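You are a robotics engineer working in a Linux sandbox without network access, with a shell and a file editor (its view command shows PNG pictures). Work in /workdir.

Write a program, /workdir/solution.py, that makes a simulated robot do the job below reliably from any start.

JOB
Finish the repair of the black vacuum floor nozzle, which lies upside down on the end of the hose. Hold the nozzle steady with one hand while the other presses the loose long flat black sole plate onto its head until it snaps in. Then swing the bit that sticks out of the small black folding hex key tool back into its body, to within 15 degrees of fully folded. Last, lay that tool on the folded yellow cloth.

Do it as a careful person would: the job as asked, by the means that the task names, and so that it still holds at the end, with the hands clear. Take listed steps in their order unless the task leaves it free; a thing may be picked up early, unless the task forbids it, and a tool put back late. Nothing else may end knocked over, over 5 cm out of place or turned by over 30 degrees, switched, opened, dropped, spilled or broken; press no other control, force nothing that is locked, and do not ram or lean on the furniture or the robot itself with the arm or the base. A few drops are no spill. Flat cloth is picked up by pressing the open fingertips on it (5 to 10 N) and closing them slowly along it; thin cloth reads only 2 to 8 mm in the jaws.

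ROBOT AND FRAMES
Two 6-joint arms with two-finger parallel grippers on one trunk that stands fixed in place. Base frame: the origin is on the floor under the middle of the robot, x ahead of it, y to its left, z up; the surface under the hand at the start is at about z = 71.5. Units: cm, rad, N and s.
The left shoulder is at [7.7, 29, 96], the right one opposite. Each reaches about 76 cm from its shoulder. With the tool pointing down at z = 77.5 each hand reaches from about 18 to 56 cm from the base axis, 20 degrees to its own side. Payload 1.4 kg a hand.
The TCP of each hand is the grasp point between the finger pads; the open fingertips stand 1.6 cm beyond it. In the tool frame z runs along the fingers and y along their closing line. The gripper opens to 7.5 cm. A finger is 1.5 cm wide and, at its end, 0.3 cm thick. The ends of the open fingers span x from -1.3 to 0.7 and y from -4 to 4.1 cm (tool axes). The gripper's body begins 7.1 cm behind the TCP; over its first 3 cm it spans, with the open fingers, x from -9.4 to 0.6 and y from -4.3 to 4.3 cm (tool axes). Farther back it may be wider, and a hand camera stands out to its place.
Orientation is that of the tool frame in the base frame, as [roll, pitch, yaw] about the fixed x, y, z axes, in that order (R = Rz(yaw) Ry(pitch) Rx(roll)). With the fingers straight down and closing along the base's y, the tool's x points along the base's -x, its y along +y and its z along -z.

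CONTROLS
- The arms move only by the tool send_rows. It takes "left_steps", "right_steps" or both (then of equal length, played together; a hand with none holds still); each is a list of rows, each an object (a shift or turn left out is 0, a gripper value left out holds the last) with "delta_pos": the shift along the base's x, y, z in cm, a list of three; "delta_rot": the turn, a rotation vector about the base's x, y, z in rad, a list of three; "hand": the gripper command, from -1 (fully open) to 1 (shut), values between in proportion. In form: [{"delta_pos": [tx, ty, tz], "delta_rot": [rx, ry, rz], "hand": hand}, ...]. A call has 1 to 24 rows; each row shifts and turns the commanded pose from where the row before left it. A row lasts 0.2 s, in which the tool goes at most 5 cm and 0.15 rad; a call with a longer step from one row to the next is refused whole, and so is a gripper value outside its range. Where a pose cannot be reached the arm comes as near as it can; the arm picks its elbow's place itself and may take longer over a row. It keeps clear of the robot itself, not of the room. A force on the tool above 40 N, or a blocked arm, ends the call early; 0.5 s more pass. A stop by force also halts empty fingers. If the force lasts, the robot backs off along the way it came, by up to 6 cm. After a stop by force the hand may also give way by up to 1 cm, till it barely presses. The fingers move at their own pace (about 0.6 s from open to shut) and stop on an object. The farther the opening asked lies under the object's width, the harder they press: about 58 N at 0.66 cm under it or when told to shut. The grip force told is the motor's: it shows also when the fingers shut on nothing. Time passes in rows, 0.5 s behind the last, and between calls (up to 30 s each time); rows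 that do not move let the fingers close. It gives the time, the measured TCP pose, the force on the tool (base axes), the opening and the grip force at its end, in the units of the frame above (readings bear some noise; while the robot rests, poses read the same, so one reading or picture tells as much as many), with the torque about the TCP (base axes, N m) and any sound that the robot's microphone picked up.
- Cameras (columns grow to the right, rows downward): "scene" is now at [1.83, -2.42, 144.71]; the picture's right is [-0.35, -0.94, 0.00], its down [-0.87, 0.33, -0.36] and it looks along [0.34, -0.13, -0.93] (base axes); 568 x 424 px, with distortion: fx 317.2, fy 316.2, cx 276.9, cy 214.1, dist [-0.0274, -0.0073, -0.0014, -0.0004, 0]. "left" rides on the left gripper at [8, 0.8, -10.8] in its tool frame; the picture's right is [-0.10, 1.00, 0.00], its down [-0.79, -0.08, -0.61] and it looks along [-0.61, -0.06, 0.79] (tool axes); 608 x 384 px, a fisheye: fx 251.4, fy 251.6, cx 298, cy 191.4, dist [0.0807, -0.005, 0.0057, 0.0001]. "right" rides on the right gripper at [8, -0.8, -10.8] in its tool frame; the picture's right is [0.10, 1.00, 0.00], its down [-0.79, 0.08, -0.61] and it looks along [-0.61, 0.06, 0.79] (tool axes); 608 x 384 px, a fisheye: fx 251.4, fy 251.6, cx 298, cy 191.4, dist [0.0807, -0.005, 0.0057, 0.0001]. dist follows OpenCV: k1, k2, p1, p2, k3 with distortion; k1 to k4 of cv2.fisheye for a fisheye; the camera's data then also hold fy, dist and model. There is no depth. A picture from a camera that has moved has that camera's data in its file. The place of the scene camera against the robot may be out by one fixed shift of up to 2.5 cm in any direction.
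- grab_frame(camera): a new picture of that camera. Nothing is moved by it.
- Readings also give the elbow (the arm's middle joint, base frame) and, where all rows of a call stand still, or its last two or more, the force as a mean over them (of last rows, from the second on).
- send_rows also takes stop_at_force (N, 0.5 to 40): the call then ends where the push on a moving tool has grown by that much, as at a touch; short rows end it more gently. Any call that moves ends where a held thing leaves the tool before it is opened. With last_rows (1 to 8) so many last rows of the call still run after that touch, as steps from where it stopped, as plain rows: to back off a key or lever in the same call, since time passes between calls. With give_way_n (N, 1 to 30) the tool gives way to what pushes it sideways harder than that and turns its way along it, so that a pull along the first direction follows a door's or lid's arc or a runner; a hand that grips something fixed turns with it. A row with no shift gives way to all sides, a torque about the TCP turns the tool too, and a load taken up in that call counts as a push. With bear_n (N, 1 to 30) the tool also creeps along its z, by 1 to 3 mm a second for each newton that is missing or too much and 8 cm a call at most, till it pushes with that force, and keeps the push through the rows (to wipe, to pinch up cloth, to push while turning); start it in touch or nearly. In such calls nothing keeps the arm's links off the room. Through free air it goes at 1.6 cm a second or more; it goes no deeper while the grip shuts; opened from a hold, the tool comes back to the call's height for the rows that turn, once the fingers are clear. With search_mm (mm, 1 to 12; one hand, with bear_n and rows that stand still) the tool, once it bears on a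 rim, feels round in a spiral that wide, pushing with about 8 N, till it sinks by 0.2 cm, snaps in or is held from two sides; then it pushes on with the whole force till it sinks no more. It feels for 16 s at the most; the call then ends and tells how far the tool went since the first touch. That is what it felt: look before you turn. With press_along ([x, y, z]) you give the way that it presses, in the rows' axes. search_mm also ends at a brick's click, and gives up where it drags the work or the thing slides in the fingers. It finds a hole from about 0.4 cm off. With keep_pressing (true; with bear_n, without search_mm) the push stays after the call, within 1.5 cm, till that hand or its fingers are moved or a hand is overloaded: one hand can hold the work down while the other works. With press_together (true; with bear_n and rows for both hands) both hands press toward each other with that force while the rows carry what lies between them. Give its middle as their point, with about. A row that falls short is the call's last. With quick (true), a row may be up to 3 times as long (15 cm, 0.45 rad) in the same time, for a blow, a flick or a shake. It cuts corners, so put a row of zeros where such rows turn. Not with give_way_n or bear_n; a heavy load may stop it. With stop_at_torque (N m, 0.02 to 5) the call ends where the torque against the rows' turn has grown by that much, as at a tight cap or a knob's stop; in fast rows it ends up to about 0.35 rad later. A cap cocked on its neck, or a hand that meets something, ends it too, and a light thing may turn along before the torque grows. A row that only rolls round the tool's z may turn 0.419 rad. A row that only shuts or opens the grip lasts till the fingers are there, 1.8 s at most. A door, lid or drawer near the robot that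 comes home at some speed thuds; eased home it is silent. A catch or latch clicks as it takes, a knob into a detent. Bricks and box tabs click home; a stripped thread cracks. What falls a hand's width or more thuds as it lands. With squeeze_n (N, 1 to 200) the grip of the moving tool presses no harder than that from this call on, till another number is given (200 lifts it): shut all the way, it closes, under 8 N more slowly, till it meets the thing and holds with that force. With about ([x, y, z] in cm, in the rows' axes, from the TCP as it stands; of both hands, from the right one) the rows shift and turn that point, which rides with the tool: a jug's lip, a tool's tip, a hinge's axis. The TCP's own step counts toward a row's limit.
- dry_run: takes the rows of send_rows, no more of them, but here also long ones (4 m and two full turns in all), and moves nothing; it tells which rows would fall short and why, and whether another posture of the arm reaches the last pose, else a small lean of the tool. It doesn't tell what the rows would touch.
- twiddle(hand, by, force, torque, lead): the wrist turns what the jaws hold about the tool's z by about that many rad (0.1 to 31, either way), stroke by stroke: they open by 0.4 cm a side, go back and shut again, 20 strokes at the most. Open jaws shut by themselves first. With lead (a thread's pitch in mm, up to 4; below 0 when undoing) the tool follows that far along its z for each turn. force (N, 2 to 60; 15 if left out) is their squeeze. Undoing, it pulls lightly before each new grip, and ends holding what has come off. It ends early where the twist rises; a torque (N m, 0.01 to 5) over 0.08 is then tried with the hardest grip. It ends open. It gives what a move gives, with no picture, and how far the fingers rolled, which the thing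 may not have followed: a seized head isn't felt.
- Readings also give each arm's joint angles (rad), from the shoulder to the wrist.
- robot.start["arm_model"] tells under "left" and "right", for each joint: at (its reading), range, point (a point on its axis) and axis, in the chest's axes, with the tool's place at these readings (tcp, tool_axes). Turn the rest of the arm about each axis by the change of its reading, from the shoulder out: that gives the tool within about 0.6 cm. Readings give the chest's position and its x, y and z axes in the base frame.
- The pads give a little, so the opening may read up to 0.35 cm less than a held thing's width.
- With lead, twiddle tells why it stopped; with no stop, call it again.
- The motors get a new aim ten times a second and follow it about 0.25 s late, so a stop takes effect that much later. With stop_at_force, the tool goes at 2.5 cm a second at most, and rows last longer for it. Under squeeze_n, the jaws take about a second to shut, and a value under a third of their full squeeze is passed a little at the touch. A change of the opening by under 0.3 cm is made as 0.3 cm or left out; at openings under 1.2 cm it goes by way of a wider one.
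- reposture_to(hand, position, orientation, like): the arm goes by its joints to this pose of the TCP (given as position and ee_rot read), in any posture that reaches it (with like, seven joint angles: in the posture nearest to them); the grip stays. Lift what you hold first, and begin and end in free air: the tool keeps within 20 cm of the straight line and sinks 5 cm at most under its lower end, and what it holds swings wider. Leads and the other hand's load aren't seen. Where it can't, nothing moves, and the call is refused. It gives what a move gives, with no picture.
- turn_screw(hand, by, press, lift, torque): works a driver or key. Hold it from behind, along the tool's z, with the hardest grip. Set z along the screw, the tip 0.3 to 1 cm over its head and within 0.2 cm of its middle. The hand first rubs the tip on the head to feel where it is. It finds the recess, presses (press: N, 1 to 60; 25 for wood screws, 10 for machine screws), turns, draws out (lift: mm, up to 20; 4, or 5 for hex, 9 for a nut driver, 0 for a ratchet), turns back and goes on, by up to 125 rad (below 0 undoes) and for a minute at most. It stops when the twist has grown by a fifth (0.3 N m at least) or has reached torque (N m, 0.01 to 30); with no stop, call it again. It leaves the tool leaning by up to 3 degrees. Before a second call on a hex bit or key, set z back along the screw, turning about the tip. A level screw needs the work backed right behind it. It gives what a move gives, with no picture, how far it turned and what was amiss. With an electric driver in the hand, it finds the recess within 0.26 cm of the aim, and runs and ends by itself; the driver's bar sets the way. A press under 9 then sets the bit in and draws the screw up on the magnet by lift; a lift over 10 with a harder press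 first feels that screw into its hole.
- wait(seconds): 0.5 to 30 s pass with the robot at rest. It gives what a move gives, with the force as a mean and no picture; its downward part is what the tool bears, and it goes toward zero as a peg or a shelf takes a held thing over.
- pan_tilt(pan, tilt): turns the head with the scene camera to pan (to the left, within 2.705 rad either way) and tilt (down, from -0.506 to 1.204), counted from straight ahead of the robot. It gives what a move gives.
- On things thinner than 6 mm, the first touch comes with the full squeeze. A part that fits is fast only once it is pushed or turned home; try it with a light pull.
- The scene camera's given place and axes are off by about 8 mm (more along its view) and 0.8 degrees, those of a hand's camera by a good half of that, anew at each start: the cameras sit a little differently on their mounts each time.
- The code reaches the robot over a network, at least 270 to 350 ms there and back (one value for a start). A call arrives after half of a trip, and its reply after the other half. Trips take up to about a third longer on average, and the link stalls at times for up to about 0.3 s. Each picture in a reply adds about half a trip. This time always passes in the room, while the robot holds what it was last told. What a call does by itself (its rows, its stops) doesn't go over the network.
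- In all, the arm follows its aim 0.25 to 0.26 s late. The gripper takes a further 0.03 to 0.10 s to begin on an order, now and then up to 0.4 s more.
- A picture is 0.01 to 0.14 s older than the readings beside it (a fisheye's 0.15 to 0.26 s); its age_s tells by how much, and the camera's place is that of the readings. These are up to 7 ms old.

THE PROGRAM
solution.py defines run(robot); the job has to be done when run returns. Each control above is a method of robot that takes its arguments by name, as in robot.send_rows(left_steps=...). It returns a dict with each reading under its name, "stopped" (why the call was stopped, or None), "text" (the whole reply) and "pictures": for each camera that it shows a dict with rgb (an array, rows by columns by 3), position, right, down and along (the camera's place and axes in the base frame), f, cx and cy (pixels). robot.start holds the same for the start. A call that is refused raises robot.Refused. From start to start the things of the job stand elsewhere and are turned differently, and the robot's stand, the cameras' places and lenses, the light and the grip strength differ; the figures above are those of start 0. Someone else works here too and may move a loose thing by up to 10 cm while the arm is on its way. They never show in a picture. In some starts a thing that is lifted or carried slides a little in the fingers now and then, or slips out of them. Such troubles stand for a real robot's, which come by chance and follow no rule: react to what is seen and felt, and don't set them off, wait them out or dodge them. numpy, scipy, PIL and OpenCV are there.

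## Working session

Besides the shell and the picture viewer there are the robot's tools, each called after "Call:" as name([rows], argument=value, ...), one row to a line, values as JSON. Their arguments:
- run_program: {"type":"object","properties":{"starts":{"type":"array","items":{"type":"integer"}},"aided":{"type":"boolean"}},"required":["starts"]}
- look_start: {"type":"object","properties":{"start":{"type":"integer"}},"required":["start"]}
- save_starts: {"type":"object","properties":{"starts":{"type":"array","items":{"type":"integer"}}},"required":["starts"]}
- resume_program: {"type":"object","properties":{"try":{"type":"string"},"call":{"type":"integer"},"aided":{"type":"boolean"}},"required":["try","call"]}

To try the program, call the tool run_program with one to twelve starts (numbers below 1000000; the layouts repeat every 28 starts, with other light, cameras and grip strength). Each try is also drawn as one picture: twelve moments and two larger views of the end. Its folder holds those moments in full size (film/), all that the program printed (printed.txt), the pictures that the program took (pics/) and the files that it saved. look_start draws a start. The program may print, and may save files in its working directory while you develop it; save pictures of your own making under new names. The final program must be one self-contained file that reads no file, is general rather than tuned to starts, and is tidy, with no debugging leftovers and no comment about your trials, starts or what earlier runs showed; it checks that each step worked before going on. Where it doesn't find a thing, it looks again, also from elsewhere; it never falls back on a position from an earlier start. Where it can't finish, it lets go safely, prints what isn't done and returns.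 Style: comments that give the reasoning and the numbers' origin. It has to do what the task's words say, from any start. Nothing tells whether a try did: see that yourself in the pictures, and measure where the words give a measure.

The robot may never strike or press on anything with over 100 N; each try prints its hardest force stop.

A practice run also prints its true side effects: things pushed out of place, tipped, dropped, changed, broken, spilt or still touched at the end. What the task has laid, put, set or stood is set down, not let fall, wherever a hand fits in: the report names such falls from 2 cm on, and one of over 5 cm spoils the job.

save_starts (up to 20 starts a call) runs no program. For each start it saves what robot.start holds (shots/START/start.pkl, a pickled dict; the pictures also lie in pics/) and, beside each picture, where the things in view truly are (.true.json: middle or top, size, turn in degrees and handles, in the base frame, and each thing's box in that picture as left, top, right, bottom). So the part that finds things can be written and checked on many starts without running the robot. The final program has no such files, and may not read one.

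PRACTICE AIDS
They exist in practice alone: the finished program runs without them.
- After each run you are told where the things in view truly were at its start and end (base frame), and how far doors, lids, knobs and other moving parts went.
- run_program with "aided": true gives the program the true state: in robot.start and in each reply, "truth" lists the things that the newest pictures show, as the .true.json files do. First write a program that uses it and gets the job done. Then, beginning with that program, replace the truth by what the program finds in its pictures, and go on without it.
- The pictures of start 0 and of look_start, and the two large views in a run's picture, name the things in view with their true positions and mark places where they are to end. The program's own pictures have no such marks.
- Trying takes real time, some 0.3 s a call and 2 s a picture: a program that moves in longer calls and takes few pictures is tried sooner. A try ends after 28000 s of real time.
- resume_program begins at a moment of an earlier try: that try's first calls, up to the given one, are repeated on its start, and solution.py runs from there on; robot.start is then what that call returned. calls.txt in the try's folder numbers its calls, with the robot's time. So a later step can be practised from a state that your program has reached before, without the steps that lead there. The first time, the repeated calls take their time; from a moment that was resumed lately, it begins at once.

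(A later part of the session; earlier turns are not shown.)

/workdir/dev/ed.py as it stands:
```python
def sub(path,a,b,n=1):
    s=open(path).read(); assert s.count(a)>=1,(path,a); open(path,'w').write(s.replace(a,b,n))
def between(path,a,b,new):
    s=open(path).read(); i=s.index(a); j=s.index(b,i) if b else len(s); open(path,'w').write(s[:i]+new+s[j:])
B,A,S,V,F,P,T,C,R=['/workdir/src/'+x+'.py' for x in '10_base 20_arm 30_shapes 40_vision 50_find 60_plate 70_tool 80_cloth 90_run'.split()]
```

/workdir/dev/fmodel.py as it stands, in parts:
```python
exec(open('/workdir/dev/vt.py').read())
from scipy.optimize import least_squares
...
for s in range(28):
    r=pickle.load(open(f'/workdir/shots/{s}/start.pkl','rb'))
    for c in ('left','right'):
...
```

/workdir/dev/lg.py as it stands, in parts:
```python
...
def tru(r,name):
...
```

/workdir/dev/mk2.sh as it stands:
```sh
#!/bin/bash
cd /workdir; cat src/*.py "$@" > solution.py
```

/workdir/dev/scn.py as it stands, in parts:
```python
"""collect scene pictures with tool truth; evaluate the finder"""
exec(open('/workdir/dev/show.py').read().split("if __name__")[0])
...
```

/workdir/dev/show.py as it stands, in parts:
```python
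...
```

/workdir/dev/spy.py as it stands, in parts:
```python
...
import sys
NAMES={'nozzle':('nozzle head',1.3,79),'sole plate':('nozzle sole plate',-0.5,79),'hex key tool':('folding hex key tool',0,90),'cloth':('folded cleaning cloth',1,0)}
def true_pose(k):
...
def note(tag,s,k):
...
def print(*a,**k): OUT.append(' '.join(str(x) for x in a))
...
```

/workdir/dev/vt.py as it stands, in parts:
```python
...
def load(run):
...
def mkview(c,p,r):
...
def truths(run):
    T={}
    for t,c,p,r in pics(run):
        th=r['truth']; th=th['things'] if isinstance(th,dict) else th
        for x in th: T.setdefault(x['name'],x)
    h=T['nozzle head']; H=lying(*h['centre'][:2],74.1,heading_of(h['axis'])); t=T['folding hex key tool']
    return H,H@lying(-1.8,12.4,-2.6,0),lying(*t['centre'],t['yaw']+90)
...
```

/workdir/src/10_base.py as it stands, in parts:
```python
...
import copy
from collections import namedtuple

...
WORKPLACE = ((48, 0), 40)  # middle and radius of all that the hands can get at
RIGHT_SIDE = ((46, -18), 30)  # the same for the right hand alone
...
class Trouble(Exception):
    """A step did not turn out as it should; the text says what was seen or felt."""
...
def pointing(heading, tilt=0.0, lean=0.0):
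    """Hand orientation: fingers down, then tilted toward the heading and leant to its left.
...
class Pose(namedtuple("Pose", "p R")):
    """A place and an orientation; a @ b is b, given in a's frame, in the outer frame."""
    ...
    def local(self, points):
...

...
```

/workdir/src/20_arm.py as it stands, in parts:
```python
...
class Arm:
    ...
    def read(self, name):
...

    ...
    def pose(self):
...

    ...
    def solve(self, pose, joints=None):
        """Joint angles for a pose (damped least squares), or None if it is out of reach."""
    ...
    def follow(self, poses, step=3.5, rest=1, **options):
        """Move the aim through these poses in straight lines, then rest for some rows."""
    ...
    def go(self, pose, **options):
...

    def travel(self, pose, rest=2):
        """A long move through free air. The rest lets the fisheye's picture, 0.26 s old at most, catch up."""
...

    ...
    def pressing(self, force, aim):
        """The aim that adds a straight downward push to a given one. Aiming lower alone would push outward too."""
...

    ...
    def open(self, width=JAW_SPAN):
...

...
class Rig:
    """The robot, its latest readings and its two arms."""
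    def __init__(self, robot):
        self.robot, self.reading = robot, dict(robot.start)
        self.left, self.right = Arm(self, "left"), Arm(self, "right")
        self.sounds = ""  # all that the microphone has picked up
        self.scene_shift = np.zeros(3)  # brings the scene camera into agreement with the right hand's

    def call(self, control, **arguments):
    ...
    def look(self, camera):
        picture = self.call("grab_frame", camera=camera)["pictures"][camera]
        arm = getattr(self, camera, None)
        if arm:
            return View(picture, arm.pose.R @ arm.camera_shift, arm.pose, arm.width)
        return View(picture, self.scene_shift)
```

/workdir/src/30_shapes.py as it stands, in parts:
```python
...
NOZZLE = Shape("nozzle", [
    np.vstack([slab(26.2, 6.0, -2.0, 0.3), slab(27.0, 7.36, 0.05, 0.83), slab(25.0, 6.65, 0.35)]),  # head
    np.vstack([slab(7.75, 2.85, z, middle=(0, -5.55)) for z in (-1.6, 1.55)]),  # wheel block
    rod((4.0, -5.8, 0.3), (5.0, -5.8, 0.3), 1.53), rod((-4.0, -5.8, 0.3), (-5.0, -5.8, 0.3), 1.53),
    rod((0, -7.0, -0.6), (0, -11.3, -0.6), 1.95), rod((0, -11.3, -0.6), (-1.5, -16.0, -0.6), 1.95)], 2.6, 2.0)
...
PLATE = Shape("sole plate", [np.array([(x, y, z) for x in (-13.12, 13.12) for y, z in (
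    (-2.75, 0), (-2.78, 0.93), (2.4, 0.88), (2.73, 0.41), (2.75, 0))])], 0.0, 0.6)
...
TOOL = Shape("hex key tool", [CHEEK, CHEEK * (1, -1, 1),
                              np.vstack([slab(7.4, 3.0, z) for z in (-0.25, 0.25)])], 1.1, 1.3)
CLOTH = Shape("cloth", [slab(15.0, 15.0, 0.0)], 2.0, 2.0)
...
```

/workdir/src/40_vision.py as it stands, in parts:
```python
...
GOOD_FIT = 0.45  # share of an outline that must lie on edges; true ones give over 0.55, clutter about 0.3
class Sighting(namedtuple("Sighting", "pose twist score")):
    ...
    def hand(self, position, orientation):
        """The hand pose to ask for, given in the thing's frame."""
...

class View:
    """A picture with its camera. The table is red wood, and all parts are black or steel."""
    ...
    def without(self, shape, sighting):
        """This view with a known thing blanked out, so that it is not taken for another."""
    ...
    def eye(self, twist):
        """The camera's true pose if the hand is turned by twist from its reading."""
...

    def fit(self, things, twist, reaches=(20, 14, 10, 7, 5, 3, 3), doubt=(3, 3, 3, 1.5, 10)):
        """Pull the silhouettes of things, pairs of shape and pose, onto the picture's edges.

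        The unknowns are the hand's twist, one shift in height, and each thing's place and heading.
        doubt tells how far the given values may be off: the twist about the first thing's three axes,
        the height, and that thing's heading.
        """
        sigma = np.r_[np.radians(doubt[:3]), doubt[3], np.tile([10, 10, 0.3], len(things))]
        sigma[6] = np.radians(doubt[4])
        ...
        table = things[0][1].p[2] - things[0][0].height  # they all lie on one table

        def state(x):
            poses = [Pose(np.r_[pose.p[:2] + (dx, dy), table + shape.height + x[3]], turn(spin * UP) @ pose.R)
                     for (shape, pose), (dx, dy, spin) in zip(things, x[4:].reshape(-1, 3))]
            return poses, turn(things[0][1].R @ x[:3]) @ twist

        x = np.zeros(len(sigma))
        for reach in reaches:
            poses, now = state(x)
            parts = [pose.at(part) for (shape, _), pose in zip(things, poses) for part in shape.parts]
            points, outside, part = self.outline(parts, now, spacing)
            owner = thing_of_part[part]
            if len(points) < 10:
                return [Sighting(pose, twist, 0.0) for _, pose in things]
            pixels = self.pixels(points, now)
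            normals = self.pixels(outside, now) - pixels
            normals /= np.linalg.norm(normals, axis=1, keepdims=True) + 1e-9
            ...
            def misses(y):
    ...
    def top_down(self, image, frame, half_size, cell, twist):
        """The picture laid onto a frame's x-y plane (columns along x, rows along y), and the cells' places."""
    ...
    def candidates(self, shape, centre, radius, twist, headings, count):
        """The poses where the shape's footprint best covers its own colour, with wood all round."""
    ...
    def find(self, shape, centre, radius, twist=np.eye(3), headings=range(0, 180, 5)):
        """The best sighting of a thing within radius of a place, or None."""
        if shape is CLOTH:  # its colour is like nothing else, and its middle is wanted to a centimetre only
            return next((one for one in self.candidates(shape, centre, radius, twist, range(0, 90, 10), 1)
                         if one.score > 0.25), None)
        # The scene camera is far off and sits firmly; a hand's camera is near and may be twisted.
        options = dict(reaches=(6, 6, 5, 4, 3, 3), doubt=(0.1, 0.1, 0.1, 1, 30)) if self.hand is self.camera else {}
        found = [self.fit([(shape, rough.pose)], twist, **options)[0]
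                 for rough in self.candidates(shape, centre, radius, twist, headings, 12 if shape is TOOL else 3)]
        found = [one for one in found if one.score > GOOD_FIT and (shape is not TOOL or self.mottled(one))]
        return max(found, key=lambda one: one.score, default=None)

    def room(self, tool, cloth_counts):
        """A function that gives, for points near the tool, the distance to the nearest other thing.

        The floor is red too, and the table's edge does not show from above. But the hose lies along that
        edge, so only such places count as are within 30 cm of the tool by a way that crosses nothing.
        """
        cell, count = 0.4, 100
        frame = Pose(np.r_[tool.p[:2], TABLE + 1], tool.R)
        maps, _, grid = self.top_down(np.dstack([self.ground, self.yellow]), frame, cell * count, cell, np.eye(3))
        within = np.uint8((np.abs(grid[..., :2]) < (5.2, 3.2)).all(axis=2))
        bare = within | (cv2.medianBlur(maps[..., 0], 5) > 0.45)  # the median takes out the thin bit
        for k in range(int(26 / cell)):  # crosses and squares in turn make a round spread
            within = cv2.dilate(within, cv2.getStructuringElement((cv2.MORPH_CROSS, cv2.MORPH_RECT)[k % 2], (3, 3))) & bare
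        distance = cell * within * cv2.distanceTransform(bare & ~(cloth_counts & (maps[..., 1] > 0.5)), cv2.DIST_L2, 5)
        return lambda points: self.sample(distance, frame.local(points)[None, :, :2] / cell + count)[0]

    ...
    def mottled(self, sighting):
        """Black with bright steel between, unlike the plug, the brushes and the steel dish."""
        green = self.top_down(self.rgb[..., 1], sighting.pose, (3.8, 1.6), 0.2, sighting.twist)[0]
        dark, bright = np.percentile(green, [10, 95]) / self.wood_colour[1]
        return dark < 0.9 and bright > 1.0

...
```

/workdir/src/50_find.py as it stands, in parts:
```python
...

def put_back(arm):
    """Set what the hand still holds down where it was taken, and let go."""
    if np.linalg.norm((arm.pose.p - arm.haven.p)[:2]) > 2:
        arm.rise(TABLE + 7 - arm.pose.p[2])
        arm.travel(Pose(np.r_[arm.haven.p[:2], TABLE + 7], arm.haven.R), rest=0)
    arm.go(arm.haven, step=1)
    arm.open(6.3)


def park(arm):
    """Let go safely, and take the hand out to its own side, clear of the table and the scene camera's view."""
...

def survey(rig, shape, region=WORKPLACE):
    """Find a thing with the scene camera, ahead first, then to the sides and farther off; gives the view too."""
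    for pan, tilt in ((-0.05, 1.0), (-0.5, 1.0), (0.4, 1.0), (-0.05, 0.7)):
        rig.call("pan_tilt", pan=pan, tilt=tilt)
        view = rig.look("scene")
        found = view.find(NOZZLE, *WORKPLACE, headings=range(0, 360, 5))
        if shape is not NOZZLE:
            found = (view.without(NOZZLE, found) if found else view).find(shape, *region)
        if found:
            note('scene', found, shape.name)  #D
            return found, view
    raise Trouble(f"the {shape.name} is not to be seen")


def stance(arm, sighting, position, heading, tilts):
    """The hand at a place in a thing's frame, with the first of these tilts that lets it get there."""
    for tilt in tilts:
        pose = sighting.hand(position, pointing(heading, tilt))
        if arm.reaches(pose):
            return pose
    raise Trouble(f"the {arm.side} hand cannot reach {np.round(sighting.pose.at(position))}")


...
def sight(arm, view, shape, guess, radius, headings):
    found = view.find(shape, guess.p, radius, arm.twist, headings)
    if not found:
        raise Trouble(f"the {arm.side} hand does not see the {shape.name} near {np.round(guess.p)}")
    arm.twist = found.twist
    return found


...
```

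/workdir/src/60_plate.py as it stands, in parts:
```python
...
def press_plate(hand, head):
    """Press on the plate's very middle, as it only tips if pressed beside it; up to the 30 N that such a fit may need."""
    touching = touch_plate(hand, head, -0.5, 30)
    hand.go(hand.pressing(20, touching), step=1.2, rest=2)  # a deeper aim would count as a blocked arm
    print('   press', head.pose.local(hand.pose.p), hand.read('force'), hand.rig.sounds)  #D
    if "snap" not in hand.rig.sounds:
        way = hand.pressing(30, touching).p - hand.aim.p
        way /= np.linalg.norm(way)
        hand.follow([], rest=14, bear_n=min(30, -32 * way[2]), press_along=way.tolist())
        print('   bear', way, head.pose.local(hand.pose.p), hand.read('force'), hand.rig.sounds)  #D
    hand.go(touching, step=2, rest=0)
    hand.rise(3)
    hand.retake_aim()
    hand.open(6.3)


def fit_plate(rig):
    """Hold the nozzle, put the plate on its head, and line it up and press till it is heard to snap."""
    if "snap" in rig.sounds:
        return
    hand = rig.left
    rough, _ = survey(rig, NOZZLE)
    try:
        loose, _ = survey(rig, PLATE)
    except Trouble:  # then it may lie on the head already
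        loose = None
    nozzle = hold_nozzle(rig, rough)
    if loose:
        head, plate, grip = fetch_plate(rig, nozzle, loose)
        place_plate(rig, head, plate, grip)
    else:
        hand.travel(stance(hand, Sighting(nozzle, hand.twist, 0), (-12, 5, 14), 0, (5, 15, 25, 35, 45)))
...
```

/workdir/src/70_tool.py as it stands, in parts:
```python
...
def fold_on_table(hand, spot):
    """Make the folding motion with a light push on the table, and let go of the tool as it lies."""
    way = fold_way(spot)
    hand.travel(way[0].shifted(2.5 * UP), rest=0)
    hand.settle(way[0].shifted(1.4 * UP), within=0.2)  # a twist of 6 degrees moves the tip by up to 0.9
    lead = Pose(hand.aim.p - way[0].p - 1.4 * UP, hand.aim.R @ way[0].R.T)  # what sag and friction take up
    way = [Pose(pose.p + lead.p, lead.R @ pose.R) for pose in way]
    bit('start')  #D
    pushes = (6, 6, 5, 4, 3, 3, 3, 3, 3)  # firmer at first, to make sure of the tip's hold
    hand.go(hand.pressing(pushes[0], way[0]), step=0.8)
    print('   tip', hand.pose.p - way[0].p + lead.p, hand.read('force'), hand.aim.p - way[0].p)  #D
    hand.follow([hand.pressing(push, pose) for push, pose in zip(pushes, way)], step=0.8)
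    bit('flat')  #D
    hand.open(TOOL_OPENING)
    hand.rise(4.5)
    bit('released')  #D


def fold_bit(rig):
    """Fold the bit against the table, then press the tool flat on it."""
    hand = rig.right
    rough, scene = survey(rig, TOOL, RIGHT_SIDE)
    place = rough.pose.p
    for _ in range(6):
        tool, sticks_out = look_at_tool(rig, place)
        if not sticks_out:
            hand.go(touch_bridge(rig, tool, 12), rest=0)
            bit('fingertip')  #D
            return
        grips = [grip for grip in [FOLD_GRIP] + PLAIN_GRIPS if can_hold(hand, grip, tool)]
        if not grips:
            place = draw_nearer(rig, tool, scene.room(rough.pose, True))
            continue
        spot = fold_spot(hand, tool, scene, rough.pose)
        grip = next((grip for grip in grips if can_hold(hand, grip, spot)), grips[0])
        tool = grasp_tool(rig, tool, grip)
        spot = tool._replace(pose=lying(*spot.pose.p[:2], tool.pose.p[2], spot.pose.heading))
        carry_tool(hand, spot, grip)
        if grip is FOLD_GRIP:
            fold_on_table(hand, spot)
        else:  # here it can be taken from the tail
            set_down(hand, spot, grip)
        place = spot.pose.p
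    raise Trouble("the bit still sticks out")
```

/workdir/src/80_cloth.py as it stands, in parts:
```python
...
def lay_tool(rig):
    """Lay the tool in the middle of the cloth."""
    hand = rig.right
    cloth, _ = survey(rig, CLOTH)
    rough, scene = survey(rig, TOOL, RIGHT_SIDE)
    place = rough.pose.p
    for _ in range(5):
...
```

```bash
cd /workdir; grep -h "^camera" runs/035*/out.txt | paste - - ; grep -h "tip \|felt\|start TRUE" runs/035*/out.txt | cut -c1-110; sed -n 1,45p runs/035_start17/out.txt | cut -c1-140; python3 dev/show.py 035_start17 2 scene; python3 - <<'E'
import cv2
a=cv2.imread('/workdir/view/a.png'); cv2.imwrite('/workdir/view/a.png',a[:848])
E
```

```text
camera left 0.6 [ 0.25  0.14 -0.52]	camera right 0.59 [-0.35  0.06  0.32]
camera left 0.61 [0.21 0.15 0.26]	camera right 0.6 [0.2  0.53 0.3 ]
camera left 0.6 [-0.09 -0.03 -0.13]	camera right 0.62 [-0.   -0.55  0.3 ]
camera left 0.61 [ 0.46  0.07 -0.23]	camera right 0.62 [ 1.18 -0.62 -0.94]
camera left 0.59 [-0.14 -0.17  0.04]	camera right 0.61 [ 0.73 -0.05  0.16]
camera left 0.59 [0.09 0.42 0.4 ]	camera right 0.59 [0.26 0.07 0.12]
   felt [ 0.27 -0.31 -0.08] [1.  0.3 2.3]
   felt [ 0.02 -0.28 -0.02] [-2.4 -1.7  7. ]
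201 start TRUE bit 180.0 ([48.7, -14.0, 80.6], 24.0, 79)
   tip [-0.2   0.43 -0.19] [-0.3 -0.5  3.9] [-0.95  0.21 -2.91]
218 fingertip TRUE bit 10.8 ([48.1, -12.5, 72.6], 28.0, 1)
   felt [-0.05  0.2   0.1 ] [-0.6  0.3  2.2]
   felt [0.2  0.25 0.06] [-5.5 -1.3  5.4]
   felt [-0.09 -0.4   0.06] [-1.9 -1.3  7.5]
152 start TRUE bit 180.0 ([42.9, -7.8, 79.8], -150.0, 88)
   tip [ 0.07 -0.05  0.77] [-3.8 -1.1  8.6] [-0.58 -0.7  -2.86]
170 fingertip TRUE bit 12.5 ([44.1, -9.0, 72.6], -150.0, 1)
   felt [-0.01 -0.37  0.07] [-0.3 -0.9  6.4]
   felt [ 0.46  0.02 -0.01] [1.8 0.2 6.9]
   felt [-0.13 -0.32  0.16] [-5.9 -3.1  7.3]
152 start TRUE bit 180.0 ([46.1, -9.1, 80.3], -155.0, 86)
   tip [-0.06 -0.12  0.38] [-0.2 -0.3  4.3] [-0.63 -0.71 -2.97]
168 fingertip TRUE bit 13.0 ([46.5, -11.9, 72.6], -153.0, 1)
   felt [-0.09 -0.1   0.1 ] [0.5 0.4 3. ]
   felt [-0.68  0.22  0.05] [-2.7 -1.1  5.1]
144 start TRUE bit 180.0 ([47.6, -8.8, 80.2], -156.0, 81)
   tip [-0.13 -0.13  0.25] [-2.8  0.3  7. ] [-0.64 -0.75 -3.07]
163 fingertip TRUE bit 11.8 ([48.2, -11.6, 72.6], -158.0, 1)
   felt [ 0.07 -0.38 -0.01] [-8.6 -4.2  7.8]
   felt [-0.13  0.29  0.12] [1.9 0.  5.2]
122 start TRUE bit 177.9 ([46.7, -5.8, 80.6], -154.0, 78)
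   tip [-0.13 -0.16 -0.31] [-6.6  0.   4.5] [-0.5  -0.89 -3.04]
138 fingertip TRUE bit 12.9 ([46.9, -8.0, 72.6], -157.0, 1)
   felt [-0.18 -0.46 -0.07] [-2.4 -2.6  6.3]
camera left 0.61 [0.21 0.15 0.26]
camera right 0.6 [0.2  0.53 0.3 ]
22 scene nozzle 0.95 [57.45  1.8  73.24] -55.3 tw [ 0. -0. -0.] err [ 1.05 -0.4  -0.86] 0.7
24 scene sole plate 0.90 [66.46 10.14 70.94] 125.9 tw [-0.  0.  0.] 
28 neck nozzle 0.63 [57.33  3.98 74.07] -54.5 tw [-1.2 -0.2 -0.1] err [-0.82  0.72 -0.03] 1.5
36 over sole plate 0.90 [66.77 10.12 71.12] -61.1 tw [ 0.9 -0.5  0.3] err [ 1.21 -0.49 -0.38] -5.1
36 over nozzle 0.72 [56.42  2.62 73.72] -61.4 tw [ 0.9 -0.5  0.3] err [-0.12 -0.85 -0.38] -5.4
grip [-8.   0.   1.6] [  0. -38.   0.]
39 bare nozzle 0.73 [56.96  2.19 73.85] -60.9 tw [-1.7 -0.6  0.2] err [ 0.53 -0.65 -0.25] -4.9
39 bare sole plate 0.79 [67.02  9.84 71.25] -60.0 tw [-1.7 -0.6  0.2] err [ 1.58 -0.44 -0.25] -4.0
41 pre sole plate 0.83 [66.63 10.79 71.06] -60.5 tw [-2.  -0.1  0.3] err [ 0.58 -0.24 -0.44] -4.5
touch [-8.13 -0.23  1.79] [-8.   0.   1.6]
held 0.74 [-8.09 -0.04  1.87] [-0.11 -0.94  0.92]
60 held sole plate 0.74 [63.83  9.4  74.67] -61.6 tw [-2.1 -1.1  0.3] err [ 0.63 -0.51 -0.43] -5.6
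73 top nozzle 0.71 [57.    2.27 74.01] -61.4 tw [-1.3 -1.4  0.2] err [ 0.49 -0.57 -0.09] -5.4
73 top TRUE plate in head [-0.03  0.14  0.  ] 1.0
   marks [-0.1  1.3] 0.88 [-11.8   -0.25] 0.94
   offset [-0.05 -0.08  0.05]
   touch at [-21.26 -15.73  14.06]
   press [-1.28 -0.5   2.13] [ 0.6 -0.2 18.1] 
85 !! ['press_plate', 'fit_plate'] snap stopped in row 14 (left hand): the arm was blocked; the commanded pose is now the measured one
snapping the sole plate in: stopped in row 14 (left hand): the arm was blocked; the commanded pose is now the measured one
97 scene hex key tool 0.51 [ 26.24 -18.08  72.44] 74.8 tw [-0.  0. -0.] err [28.35  8.86 -0.16] -82.2
folding the bit: the right hand does not see the hex key tool near [ 26. -18.  72.]
105 scene hex key tool 0.51 [ 26.21 -18.11  72.44] 74.8 tw [-0.  0. -0.] err [28.37  8.9  -0.16] -82.2
folding the bit: the right hand does not see the hex key tool near [ 26. -18.  72.]
113 scene hex key tool 0.52 [ 26.24 -18.04  72.43] 74.8 tw [-0.  0. -0.] err [28.36  8.83 -0.17] -82.2
folding the bit: the right hand does not see the hex key tool near [ 26. -18.  72.]
121 scene hex key tool 0.51 [ 26.22 -18.1   72.44] 74.7 tw [-0.  0. -0.] err [28.36  8.88 -0.16] -82.3
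folding the bit: the right hand does not see the hex key tool near [ 26. -18.  72.]
129 scene hex key tool 0.48 [ 26.32 -17.66  72.46] 74.8 tw [-0.  0. -0.] err [28.44  8.44 -0.14] -82.2
folding the bit: the right hand does not see the hex key tool near [ 26. -18.  72.]
137 scene hex key tool 0.49 [ 26.27 -17.93  72.44] 74.7 tw [-0.  0. -0.] err [28.38  8.71 -0.16] -82.3
folding the bit: the right hand does not see the hex key tool near [ 26. -18.  72.]
145 scene hex key tool 0.50 [ 26.26 -17.99  72.44] 74.7 tw [-0.  0. -0.] err [28.37  8.77 -0.16] -82.3
folding the bit: the right hand does not see the hex key tool near [ 26. -18.  72.]
153 scene hex key tool 0.51 [ 26.22 -18.1   72.44] 74.8 tw [-0.  0. -0.] err [28.36  8.89 -0.16] -82.2
folding the bit: the right hand does not see the hex key tool near [ 26. -18.  72.]
161 scene hex key tool 0.52 [ 26.21 -18.14  72.44] 74.9 tw [-0.  0. -0.] err [28.35  8.93 -0.16] -82.1
folding the bit: the right hand does not see the hex key tool near [ 26. -18.  72.]
Not done: folding the bit, laying the tool on the cloth.
```

View /workdir/view/a.png

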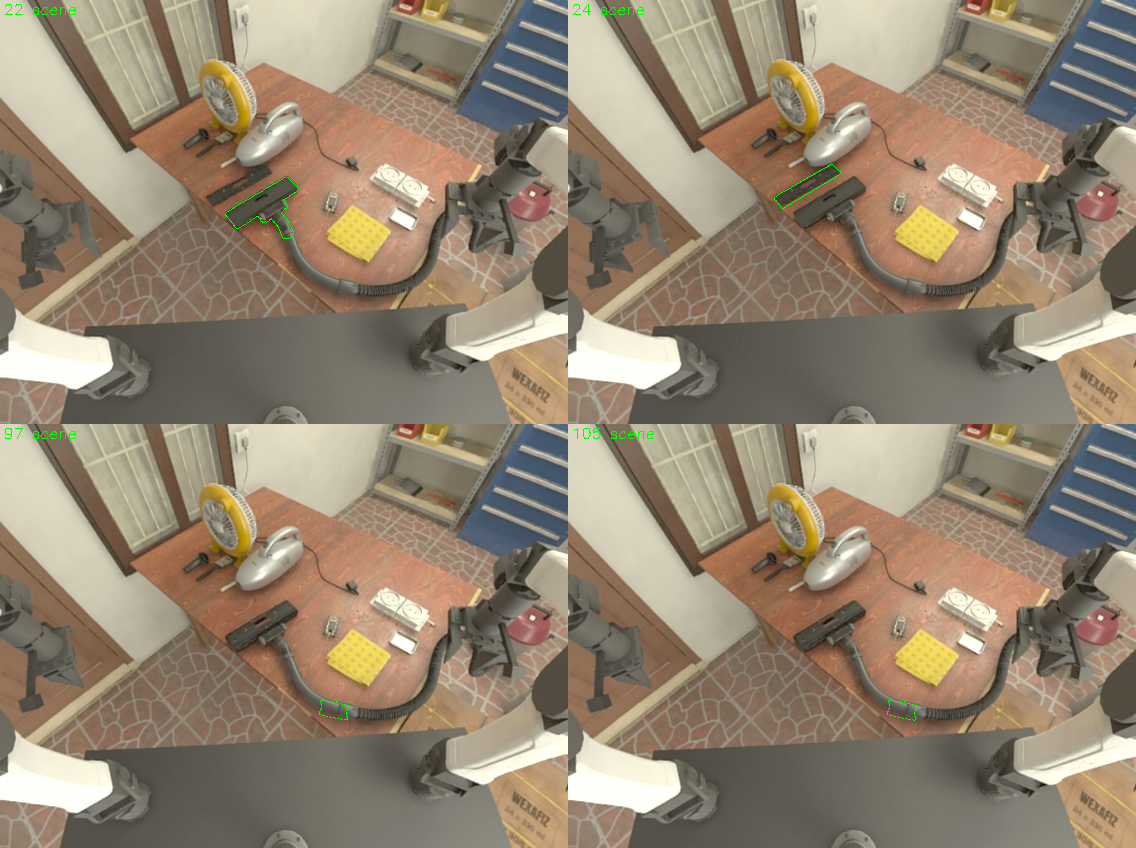

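```bash
cd /workdir; cat dev/scn.py; cat > dev/scn2.py <<'E'
exec(open('/workdir/dev/vt.py').read())
def test(name,p,T):
    v=View(p,np.zeros(3)); nz=v.find(NOZZLE,*WORKPLACE,headings=range(0,360,5)); w=v.without(NOZZLE,nz) if nz else v
    c=w.candidates(TOOL,*RIGHT_SIDE,np.eye(3),range(0,180,5),12); out=[]
    for k,r in enumerate(c):
        f=w.fit([(TOOL,r.pose)],np.eye(3),reaches=(6,6,5,4,3,3),doubt=(0.1,0.1,0.1,1,30))[0]
        true=np.linalg.norm(f.pose.p[:2]-T[:2])<4
        g=w.top_down(w.rgb[...,1],f.pose,(3.8,1.6),0.2,f.twist)[0]; d,b=np.percentile(g,[10,95])/w.wood_colour[1]
        if true or f.score>0.4: out.append((not true,-f.score,f"{'T' if true else 'f'}{k} c{r.score:.2f} s{f.score:.2f} d{d:.2f} b{b:.2f}"))
    print(name,' | '.join(x[2] for x in sorted(out)[:4]))
for run in sys.argv[1:]:
    L=load(run); T=None; n=0
    for tag,c,k,o in L:
        t=tru(o,'folding hex key tool') if 'truth' in o else None
        if t: T=np.array(t['centre'])
        if c=='grab_frame' and k['camera']=='scene':
            n+=1
            if n==3: test(run,o['pictures']['scene'],T)
E
python3 dev/scn2.py $(ls runs | grep -E '^03[235]')
```

```text
"""collect scene pictures with tool truth; evaluate the finder"""
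exec(open('/workdir/dev/show.py').read().split("if __name__")[0])
from multiprocessing import Pool
def job(run):
    L=load(run); out=[]
    for n,tag,k,pose,tw,sc in notes(run):
        if tag!='scene' or k!='hex key tool': continue
        i,v=view_at(L,n); t=tru(L[i][3],'folding hex key tool') if 'truth' in L[i][3] else None
        if not t: continue
        nz=v.find(NOZZLE,*WORKPLACE,headings=range(0,360,5)); w=v.without(NOZZLE,nz) if nz else v
        s=w.find(TOOL,*WORKPLACE)
        cs=w.candidates(TOOL,*WORKPLACE,np.eye(3),range(0,180,5),12)
        d=[np.linalg.norm(c.pose.p[:2]-t['centre'][:2]) for c in cs]; j=int(np.argmin(d))
        f=w.fit([(TOOL,cs[j].pose)],np.eye(3),reaches=(6,6,5,4,3,3),doubt=(.1,.1,.1,1,30))[0]
        out.append(f"{run} {i} tilt {t['tilt']} "+(f"found {s.score:.2f} d {np.linalg.norm(s.pose.p[:2]-t['centre'][:2]):.1f} dh {wrapped(s.pose.heading-t['yaw']-90,180):.0f}" if s else 'NONE')+f" | cand#{j} {cs[j].score:.2f} d {d[j]:.1f} dh {wrapped(cs[j].pose.heading-t['yaw']-90,180):.0f} fit {f.score:.2f} mottled {w.mottled(f)} best false "+str(max([round(g.score,2) for g in (w.fit([(TOOL,c.pose)],np.eye(3),reaches=(6,6,5,4,3,3),doubt=(.1,.1,.1,1,30))[0] for c,dd in zip(cs,d) if dd>7) if w.mottled(g)],default=0)))
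    return out
if __name__=='__main__':
    import os
    with Pool(os.cpu_count()) as p:
        for o in p.map(job,sys.argv[1:]): print('\n'.join(o))
032_start0 T5 c0.58 s0.84 d0.65 b1.77 | f8 c0.53 s0.53 d0.75 b1.59
032_start14 T6 c0.54 s0.75 d0.72 b1.34 | f9 c0.42 s0.94 d1.97 b3.31 | f8 c0.50 s0.52 d0.47 b0.99
032_start2 T5 c0.58 s0.83 d0.61 b2.17 | f6 c0.49 s0.95 d2.14 b3.19 | f1 c0.64 s0.51 d0.53 b1.11
032_start23 T4 c0.54 s0.74 d0.34 b1.48 | f3 c0.57 s0.94 d1.97 b2.63
032_start5 T0 c0.74 s0.88 d0.61 b1.33 | f8 c0.49 s0.85 d2.04 b3.53 | f5 c0.56 s0.57 d0.50 b1.02 | f9 c0.45 s0.57 d0.25 b1.16
032_start9 T0 c0.67 s0.83 d0.47 b1.66 | f5 c0.52 s0.95 d1.98 b2.98
033_start1 T0 c0.71 s0.80 d0.59 b1.45 | f9 c0.42 s0.92 d1.96 b3.56 | f3 c0.63 s0.52 d0.25 b1.20 | f8 c0.46 s0.44 d0.52 b0.99
033_start16 T2 c0.63 s0.79 d0.62 b2.08 | f5 c0.38 s0.76 d1.81 b3.05 | f10 c0.28 s0.41 d2.31 b2.85
033_start27 T5 c0.62 s0.76 d0.45 b1.44
033_start3 T1 c0.64 s0.88 d0.51 b2.04 | f6 c0.55 s0.90 d1.97 b3.96
033_start6 T6 c0.55 s0.81 d0.57 b1.79 | f8 c0.52 s0.95 d2.21 b3.63 | f2 c0.65 s0.49 d0.49 b1.15
033_start9 T0 c0.67 s0.82 d0.48 b1.64 | f5 c0.52 s0.95 d1.97 b2.98
035_start12 T6 c0.57 s0.81 d0.47 b1.88 | f10 c0.38 s0.86 d1.90 b3.38 | f2 c0.64 s0.52 d0.57 b1.16
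035_start17 T9 c0.46 s0.73 d1.07 b1.93 | f6 c0.56 s0.96 d2.41 b3.29 | f1 c0.62 s0.49 d0.53 b1.25 | f3 c0.62 s0.40 d0.42 b1.21
035_start4 T7 c0.54 s0.75 d0.69 b1.54 | f9 c0.44 s0.93 d1.91 b3.28
035_start6 T7 c0.53 s0.75 d0.65 b1.79 | f8 c0.51 s0.95 d2.19 b3.62 | f3 c0.63 s0.52 d0.49 b1.14
035_start7 T0 c0.66 s0.82 d0.48 b1.30 | f11 c0.35 s0.90 d1.88 b2.92
035_start8 T8 c0.54 s0.85 d0.44 b1.81 | f4 c0.60 s0.58 d0.61 b1.15
```

```bash
cd /workdir; python3 - <<'E'
import json,glob
seen=set()
for f in sorted(glob.glob('shots/0/pics/*.true.json')):
    d=json.load(open(f)); d=d['things'] if isinstance(d,dict) else d
    for x in d:
        if ('nozzle' in x['name'] or 'hose' in x['name']) and x['name'] not in seen: seen.add(x['name']); print(x)
E
grep -B8 "left the tool" runs/033_start9/out.txt | head -30 | cut -c1-160
```

```text
{'name': 'vacuum floor nozzle', 'centre': [35.5, -1.5, 73.5], 'size': [8.4, 4.5, 12.8], 'yaw': 150.0, 'tilt': 90, 'foot_top_z': [71.3, 75.8], 'box': [144, 95, 228, 155]}
{'name': 'nozzle head', 'centre': [38.4, 7.6, 72.8], 'moves': 'turns', 'axis': [0.98, -0.19, 0.0], 'pivot': [37.5, 3.0, 73.5], 'now': 0.0, 'shut_open': [-14.0, 14.0], 'box': [223, 37, 285, 200]}
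{'name': 'vacuum hose handle', 'centre': [33.4, -19.9, 73.4], 'size': [15.5, 4.7, 26.7], 'yaw': 150.0, 'tilt': 90, 'foot_top_z': [71.1, 75.8], 'box': [32, 75, 157, 144]}
{'name': 'near nozzle wheel', 'centre': [32.9, 2.7, 74.4], 'moves': 'turns', 'axis': [0.98, -0.19, 0.0], 'pivot': [32.9, 2.7, 74.4], 'now': 0.0, 'shut_open': [0.0, 360.0], 'box': [201, 95, 224, 108]}
{'name': 'nozzle sole plate', 'centre': [39.0, 20.1, 72.0], 'size': [10.4, 26.8, 1.0], 'yaw': -90.0, 'tilt': 0, 'foot_top_z': [71.5, 72.5], 'box': [298, 40, 369, 191]}
{'name': 'far nozzle wheel', 'centre': [41.7, 1.0, 74.4], 'moves': 'turns', 'axis': [0.98, -0.19, 0.0], 'pivot': [41.7, 1.0, 74.4], 'now': 0.0, 'shut_open': [0.0, 360.0], 'box': [203, 151, 222, 162]}
   bridge [-0.08 -0.04  0.63] [-6.4 -2.3 10.5]
118 tool hex key tool 0.85 [ 59.54 -16.05  71.87] 65.9 tw [-0.6 -3.4 -3.7] err [-0.23 -0.11 -0.73] -6.1
   bit [-0.07 -0.02] (np.False_, np.True_)
121 tool hex key tool 0.80 [ 59.28 -15.59  71.89] 64.1 tw [-0.9 -3.8 -5.4] err [ 0.13  0.28 -0.71] -7.9
   bit [ 0.49 -0.02] (np.True_, np.True_)
   spot [ 51.28 -33.59  71.89] 85 4.2069774 14.649045 45.42034051026571 54
130 near hex key tool 0.79 [ 59.3 -16.2  72. ] 65.0 tw [-0.7 -5.4 -5.5] err [-0.44  0.07 -0.6 ] -7.0
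   felt [-0.13  0.16  0.42] [ 2.8 -0.3  7.2]
138 !! ['travel', 'carry_tool'] None stopped in row 4 (right hand): the held thing left the tool; the commanded pose is now the measured one
folding the bit: stopped in row 4 (right hand): the held thing left the tool; the commanded pose is now the measured one
```

```bash
cd /workdir; cat > /tmp/e.py <<'E'
exec(open('/workdir/dev/ed.py').read())
sub(B,"from collections import namedtuple","from collections import Counter, namedtuple")
sub(A,'''        self.scene_shift =''','''        self.misses = Counter()  # for each thing: how often a hand has not found it where it was said to be
        self.scene_shift =''')
sub(V,"def fit(self, things, twist, reaches=(20, 14, 10, 7, 5, 3, 3), doubt=(3, 3, 3, 1.5, 10)):","def fit(self, things, twist, doubt=(3, 3, 3, 1.5, 10)):")
sub(V,'''        for reach in reaches:
''','''        scale = self.lens["f"] / np.linalg.norm(things[0][1].p - self.camera.p)  # px a cm
        for reach in np.geomspace(min(2 * scale, 20), 3, 6).round().tolist() + [3]:  # edges are sought within 2 cm at first
''')
between(V,"        # The scene camera is far off","    def room(",'''        # The scene camera sits firmly, but sees the tool so small that its heading is vague at first.
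        options = {"doubt": (0.1, 0.1, 0.1, 1, 30)} if self.hand is self.camera else {}
        found = [self.fit([(shape, rough.pose)], twist, **options)[0]
                 for rough in self.candidates(shape, centre, radius, twist, headings, 20 if shape is TOOL else 3)]
        # Pieces of the hose fit the tool's outline up to 0.58.
        found = [one for one in found if (one.score > 0.6 and self.mottled(one) if shape is TOOL else one.score > GOOD_FIT)]
        return max(found, key=lambda one: one.score, default=None)

''')
sub(V,"return dark < 0.9 and bright > 1.0","return dark < 1.4 and bright > 1.0")
between(F,'def survey(','def stance','''def survey(hand, shape, region=WORKPLACE):
    """Find a thing roughly: with the scene camera turned this way and that, or with the hand's from high up.

    Each time that a find turns out wrong, the search begins with another view.
    """
    rig = hand.rig
    side = np.sign(hand.points[0][1])
    views = [("scene", AHEAD), ("hand", (42, 8 * side)), ("scene", (-0.5, 1.0)), ("hand", (40, 22 * side)),
             ("scene", (0.4, 1.0)), ("scene", (-0.05, 0.7))]
    for k in range(len(views)):
        camera, where = views[(k + rig.misses[shape.name]) % len(views)]
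        if camera == "scene":
            view = rig.scan(*where)
        else:
            hand.travel(Pose(np.array([*where, 96.0]), pointing(0)))
            view = rig.look(hand.side)
            park(hand)
        found = view.find(NOZZLE, *WORKPLACE, headings=range(0, 360, 5))
        if shape is PLATE and not found:  # the head would be taken for it
            continue
        if shape is not NOZZLE:
            found = (view.without(NOZZLE, found) if found else view).find(shape, *region)
        if found:
            note('scene' if camera == 'scene' else 'high', found, shape.name)  #D
            return found
    raise Trouble(f"the {shape.name} is not to be seen")


''')
sub(F,'''def put_back(arm):''','''AHEAD = (-0.05, 1.0)  # the head's pan and tilt that show the whole workplace


def put_back(arm):''')
sub(F,'''    if not found:
        raise Trouble(f"the {arm.side} hand does not see''','''    if not found:
        arm.rig.misses[shape.name] += 1
        raise Trouble(f"the {arm.side} hand does not see''')
sub(A,'''        return View(picture, self.scene_shift)
''','''        return View(picture, self.scene_shift)

    def scan(self, pan, tilt):
        self.call("pan_tilt", pan=pan, tilt=tilt)
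        return self.look("scene")
''')
sub(P,"rough, _ = survey(rig, NOZZLE)","rough = survey(rig.right, NOZZLE)")
sub(P,"loose, _ = survey(rig, PLATE)","loose = survey(hand, PLATE)")
sub(T,'''    rough, scene = survey(rig, TOOL, RIGHT_SIDE)
''','''    rough = survey(hand, TOOL, RIGHT_SIDE)
    scene = rig.scan(*AHEAD)
''')
sub(C,"cloth, _ = survey(rig, CLOTH)","cloth = survey(hand, CLOTH)")
sub(C,'''    rough, scene = survey(rig, TOOL, RIGHT_SIDE)
''','''    rough = survey(hand, TOOL, RIGHT_SIDE)
    scene = rig.scan(*AHEAD)
''')
E
python3 /tmp/e.py; cat > dev/sv.py <<'E'
"""finders on all saved start pictures (scene + hands)"""
exec(open('/workdir/dev/vt.py').read())
import json
from multiprocessing import Pool
def job(s):
    r=pickle.load(open(f'/workdir/shots/{s}/start.pkl','rb')); T={}
    for f in glob.glob(f'/workdir/shots/{s}/pics/*.true.json'):
        d=json.load(open(f)); d=d['things'] if isinstance(d,dict) else d
        for x in d: T[x['name']]=np.array(x['centre'][:2])
    out=f'{s:2d}'
    for c in ('left','right'):
        v=mkview(c,r['pictures'][c],r); nz=v.find(NOZZLE,*WORKPLACE,headings=range(0,360,5)); w=v.without(NOZZLE,nz) if nz else v
        res=[('N',nz,'nozzle head')]
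        res+=[('P',w.find(PLATE,*WORKPLACE) if nz else None,'nozzle sole plate')] if c=='left' else [('T',w.find(TOOL,*RIGHT_SIDE),'folding hex key tool'),('C',w.find(CLOTH,*WORKPLACE),'folded cleaning cloth')]
        out+=f' {c[0]}: '+' '.join(f"{k} {f.score:.2f}/{np.linalg.norm(f.pose.p[:2]-T.get(n,0)):4.1f}" if f else f'{k}    -     ' for k,f,n in res)
    return out
if __name__=='__main__':
    with Pool() as p: print('\n'.join(p.map(job,range(28))))
E
time python3 dev/sv.py; sed -i 's/reaches=(6,6,5,4,3,3),//; s/range(0,180,5),12)/range(0,180,5),20)/' dev/scn2.py; python3 dev/scn2.py $(ls runs | grep -E '^03[235]') | cut -c1-110
```

```text
 0 l: N 0.83/ 1.7 P 0.84/ 2.9 r: N 0.69/ 0.2 T    -      C 0.75/ 0.5
 1 l: N 0.83/ 1.2 P    -      r: N 0.73/ 1.9 T    -      C 0.95/ 1.1
 2 l: N    -      P    -      r: N 0.75/ 3.3 T 0.93/ 2.6 C 0.87/ 0.1
 3 l: N 0.87/ 2.5 P    -      r: N    -      T 0.89/ 2.9 C 0.89/ 1.4
 4 l: N 0.62/ 0.3 P    -      r: N 0.67/ 0.9 T 0.91/ 1.2 C 0.95/ 1.7
 5 l: N 0.87/ 5.6 P 0.89/60.3 r: N 0.69/ 1.4 T    -      C 0.89/ 0.6
 6 l: N 0.81/ 1.2 P    -      r: N    -      T 0.74/ 1.8 C 0.85/ 1.6
 7 l: N 0.74/ 1.9 P    -      r: N 0.71/ 1.2 T 0.83/ 3.3 C 0.91/ 2.2
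 8 l: N 0.79/ 1.4 P 0.85/ 1.5 r: N 0.74/ 2.0 T 0.72/ 3.5 C 0.47/ 3.0
 9 l: N 0.71/ 0.2 P    -      r: N 0.74/ 0.8 T 0.81/ 3.2 C 0.80/ 2.2
10 l: N 0.78/ 2.1 P 0.96/ 8.5 r: N    -      T    -      C 0.89/ 1.0
11 l: N 0.75/ 0.8 P 0.88/ 3.0 r: N 0.61/ 1.1 T    -      C 0.66/ 0.6
12 l: N 0.82/ 1.5 P    -      r: N    -      T 0.91/ 3.4 C 0.90/ 1.8
13 l: N 0.76/ 2.5 P    -      r: N    -      T 0.87/ 3.9 C 0.83/ 3.6
14 l: N 0.79/ 1.4 P    -      r: N 0.70/ 1.6 T 0.79/ 0.5 C 0.99/ 1.2
15 l: N 0.85/ 2.7 P    -      r: N 0.77/ 0.1 T 0.84/ 1.5 C 0.97/ 1.5
16 l: N 0.85/ 1.0 P 0.88/61.5 r: N 0.62/ 0.9 T 0.79/ 1.5 C 0.92/ 2.6
17 l: N 0.78/ 3.1 P 0.96/72.2 r: N    -      T 0.94/ 1.4 C 0.87/ 0.4
18 l: N 0.86/ 0.6 P    -      r: N    -      T 0.94/ 1.6 C 0.78/ 0.6
19 l: N 0.65/ 1.5 P    -      r: N 0.81/ 0.5 T 0.65/25.4 C 0.98/ 1.0
20 l: N 0.76/ 0.9 P 0.89/ 5.1 r: N 0.66/ 0.8 T    -      C 0.79/ 0.1
21 l: N 0.81/ 3.5 P 0.89/ 7.8 r: N    -      T 0.97/ 2.5 C 0.89/ 1.1
22 l: N 0.70/ 0.8 P 0.46/10.4 r: N 0.72/ 0.4 T 0.83/ 1.2 C 0.99/ 0.4
23 l: N 0.82/ 0.8 P 0.90/ 5.9 r: N    -      T 0.88/ 2.4 C 0.82/ 2.1
24 l: N 0.84/ 1.6 P    -      r: N    -      T 0.88/ 2.2 C 0.69/ 1.1
25 l: N 0.60/ 1.1 P    -      r: N 0.78/ 2.1 T 0.67/ 0.6 C 0.93/ 0.6
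26 l: N 0.73/ 2.0 P    -      r: N 0.65/ 0.9 T 0.90/ 1.6 C 0.85/ 0.4
27 l: N 0.65/ 1.5 P    -      r: N    -      T 0.95/ 3.4 C 0.78/ 1.7
032_start0 T5 c0.58 s0.84 d0.65 b1.77 | f13 c0.37 s0.74 d1.67 b2.69 | f8 c0.53 s0.53 d0.76 b1.57 | f18 c0.27 s
032_start14 T6 c0.54 s0.75 d0.72 b1.34 | f9 c0.42 s0.94 d1.97 b3.31 | f8 c0.50 s0.52 d0.47 b0.99 | f17 c0.27 s
032_start2 T5 c0.58 s0.83 d0.61 b2.18 | f6 c0.49 s0.95 d2.13 b3.19 | f1 c0.64 s0.51 d0.53 b1.11
032_start23 T4 c0.54 s0.73 d0.33 b1.48 | f3 c0.57 s0.94 d1.96 b2.63 | f13 c0.29 s0.52 d2.33 b2.62
032_start5 T0 c0.74 s0.87 d0.61 b1.33 | f8 c0.49 s0.83 d2.05 b3.53 | f9 c0.45 s0.57 d0.25 b1.16 | f5 c0.56 s0.
032_start9 T0 c0.67 s0.83 d0.47 b1.66 | f5 c0.52 s0.95 d1.98 b2.98 | f16 c0.26 s0.47 d1.59 b2.90 | f15 c0.27 s
033_start1 T0 c0.71 s0.80 d0.59 b1.45 | f9 c0.42 s0.92 d1.95 b3.56 | f3 c0.63 s0.52 d0.25 b1.20 | f18 c0.24 s0
033_start16 T2 c0.63 s0.79 d0.62 b2.08 | f5 c0.38 s0.81 d1.82 b3.06 | f14 c0.25 s0.49 d1.70 b2.99 | f13 c0.25 
033_start27 T5 c0.62 s0.76 d0.45 b1.43 | f14 c0.29 s0.69 d1.86 b3.53
033_start3 T1 c0.64 s0.88 d0.51 b2.04 | f6 c0.55 s0.93 d1.97 b3.96 | f16 c0.22 s0.49 d1.49 b3.14 | f15 c0.24 s
033_start6 T6 c0.55 s0.80 d0.57 b1.79 | f8 c0.52 s0.95 d2.21 b3.63 | f2 c0.65 s0.49 d0.49 b1.15
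033_start9 T0 c0.67 s0.82 d0.48 b1.64 | f5 c0.52 s0.95 d1.97 b2.98 | f15 c0.26 s0.47 d1.59 b2.89 | f13 c0.27 s
035_start12 T6 c0.57 s0.84 d0.47 b1.88 | f10 c0.38 s0.86 d1.90 b3.38 | f2 c0.64 s0.52 d0.57 b1.16 | f16 c0.29 
035_start17 T9 c0.46 s0.73 d1.06 b1.93 | f6 c0.56 s0.96 d2.40 b3.29 | f1 c0.62 s0.50 d0.53 b1.25 | f3 c0.62 s0
035_start4 T7 c0.54 s0.75 d0.69 b1.54 | f9 c0.44 s0.93 d1.91 b3.28 | f16 c0.27 s0.47 d1.76 b2.84 | f15 c0.27 s
035_start6 T7 c0.53 s0.77 d0.66 b1.79 | f8 c0.51 s0.95 d2.19 b3.62 | f3 c0.63 s0.52 d0.49 b1.14
035_start7 T0 c0.66 s0.83 d0.48 b1.30 | f11 c0.35 s0.82 d1.88 b2.92 | f17 c0.27 s0.41 d2.46 b2.94
035_start8 T8 c0.54 s0.85 d0.44 b1.81 | f13 c0.41 s0.97 d1.83 b3.07 | f4 c0.60 s0.54 d0.60 b1.13 | f17 c0.31 s
real	0m27.781s
user	0m48.029s
sys	0m0.451s
```

```bash
cd /workdir; cat > /tmp/e.py <<'E'
exec(open('/workdir/dev/ed.py').read())
between(P,'    if "snap" not in hand.rig.sounds:\n        way','    hand.go(touching, step=2','''    way = hand.pressing(30, touching).p - hand.aim.p
    way /= np.linalg.norm(way)
    for _ in range(3):
        if "snap" not in hand.rig.sounds:
            hand.follow([], rest=5, bear_n=min(30, -32 * way[2]), press_along=way.tolist())
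            print('   bear', way, head.pose.local(hand.pose.p), hand.read('force'), hand.rig.sounds)  #D
''')
sub(F,'("hand", (42, 8 * side))','("hand", (43, 10 * side))')
sub(F,'hand.travel(Pose(np.array([*where, 96.0]), pointing(0)))','hand.travel(Pose(np.array([*where, 95.0]), pointing(0, 15)))')
sub(T,'''    print('   tip', hand.pose.p - way[0].p + lead.p, hand.read('force'), hand.aim.p - way[0].p)  #D
''','''    print('   tip', hand.pose.p - way[0].p + lead.p, hand.read('force'), hand.aim.p - way[0].p)  #D
    if hand.pose.p[2] < way[0].p[2] - lead.p[2] - 1.5:  # this push alone takes a free hand down by over 2
        raise Trouble("the bit's tip does not meet the table")
''')
E
python3 /tmp/e.py; cat > /tmp/g.py <<'E'
exec(open('/workdir/dev/vt.py').read())
r=pickle.load(open('/workdir/shots/6/start.pkl','rb'))
class Rb: start=r
rig=Rig(Rb)
for h,s in ((rig.left,1),(rig.right,-1)):
  for w in ((43,10*s),(40,22*s)): print(h.solve(Pose(np.array([*w,95.]),pointing(0,15))))
E
python3 /tmp/g.py; dev/mk2.sh dev/spy.py; cat > dev/sum.py <<'E'
"""short summary of dev runs"""
import sys,glob,re
for d in sorted(glob.glob(f'/workdir/runs/{sys.argv[1]}_*')):
    try: t=open(d+'/out.txt').read()
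    except Exception: continue
    print(d[14:],'nudges',t.count('nudge '),'press',t.count('   press'),'bear',t.count('   bear'),'drags',t.count('drag '),'grasps',t.count('felt'),'cam',re.findall(r'camera \w+ (\S+)',t),'tip',[m.split()[2] for m in re.findall(r'   tip \[(.*?)\]',t)],'flat',re.findall(r'flat TRUE bit (\S+)',t),'high',t.count(' high '))
E
```

```text
[0.5  0.52 1.27 1.12 1.69 0.48]
[0.23 0.22 1.68 0.98 1.63 0.22]
[0.5  0.52 1.27 1.12 1.69 0.48]
[0.23 0.22 1.68 0.98 1.63 0.22]
```

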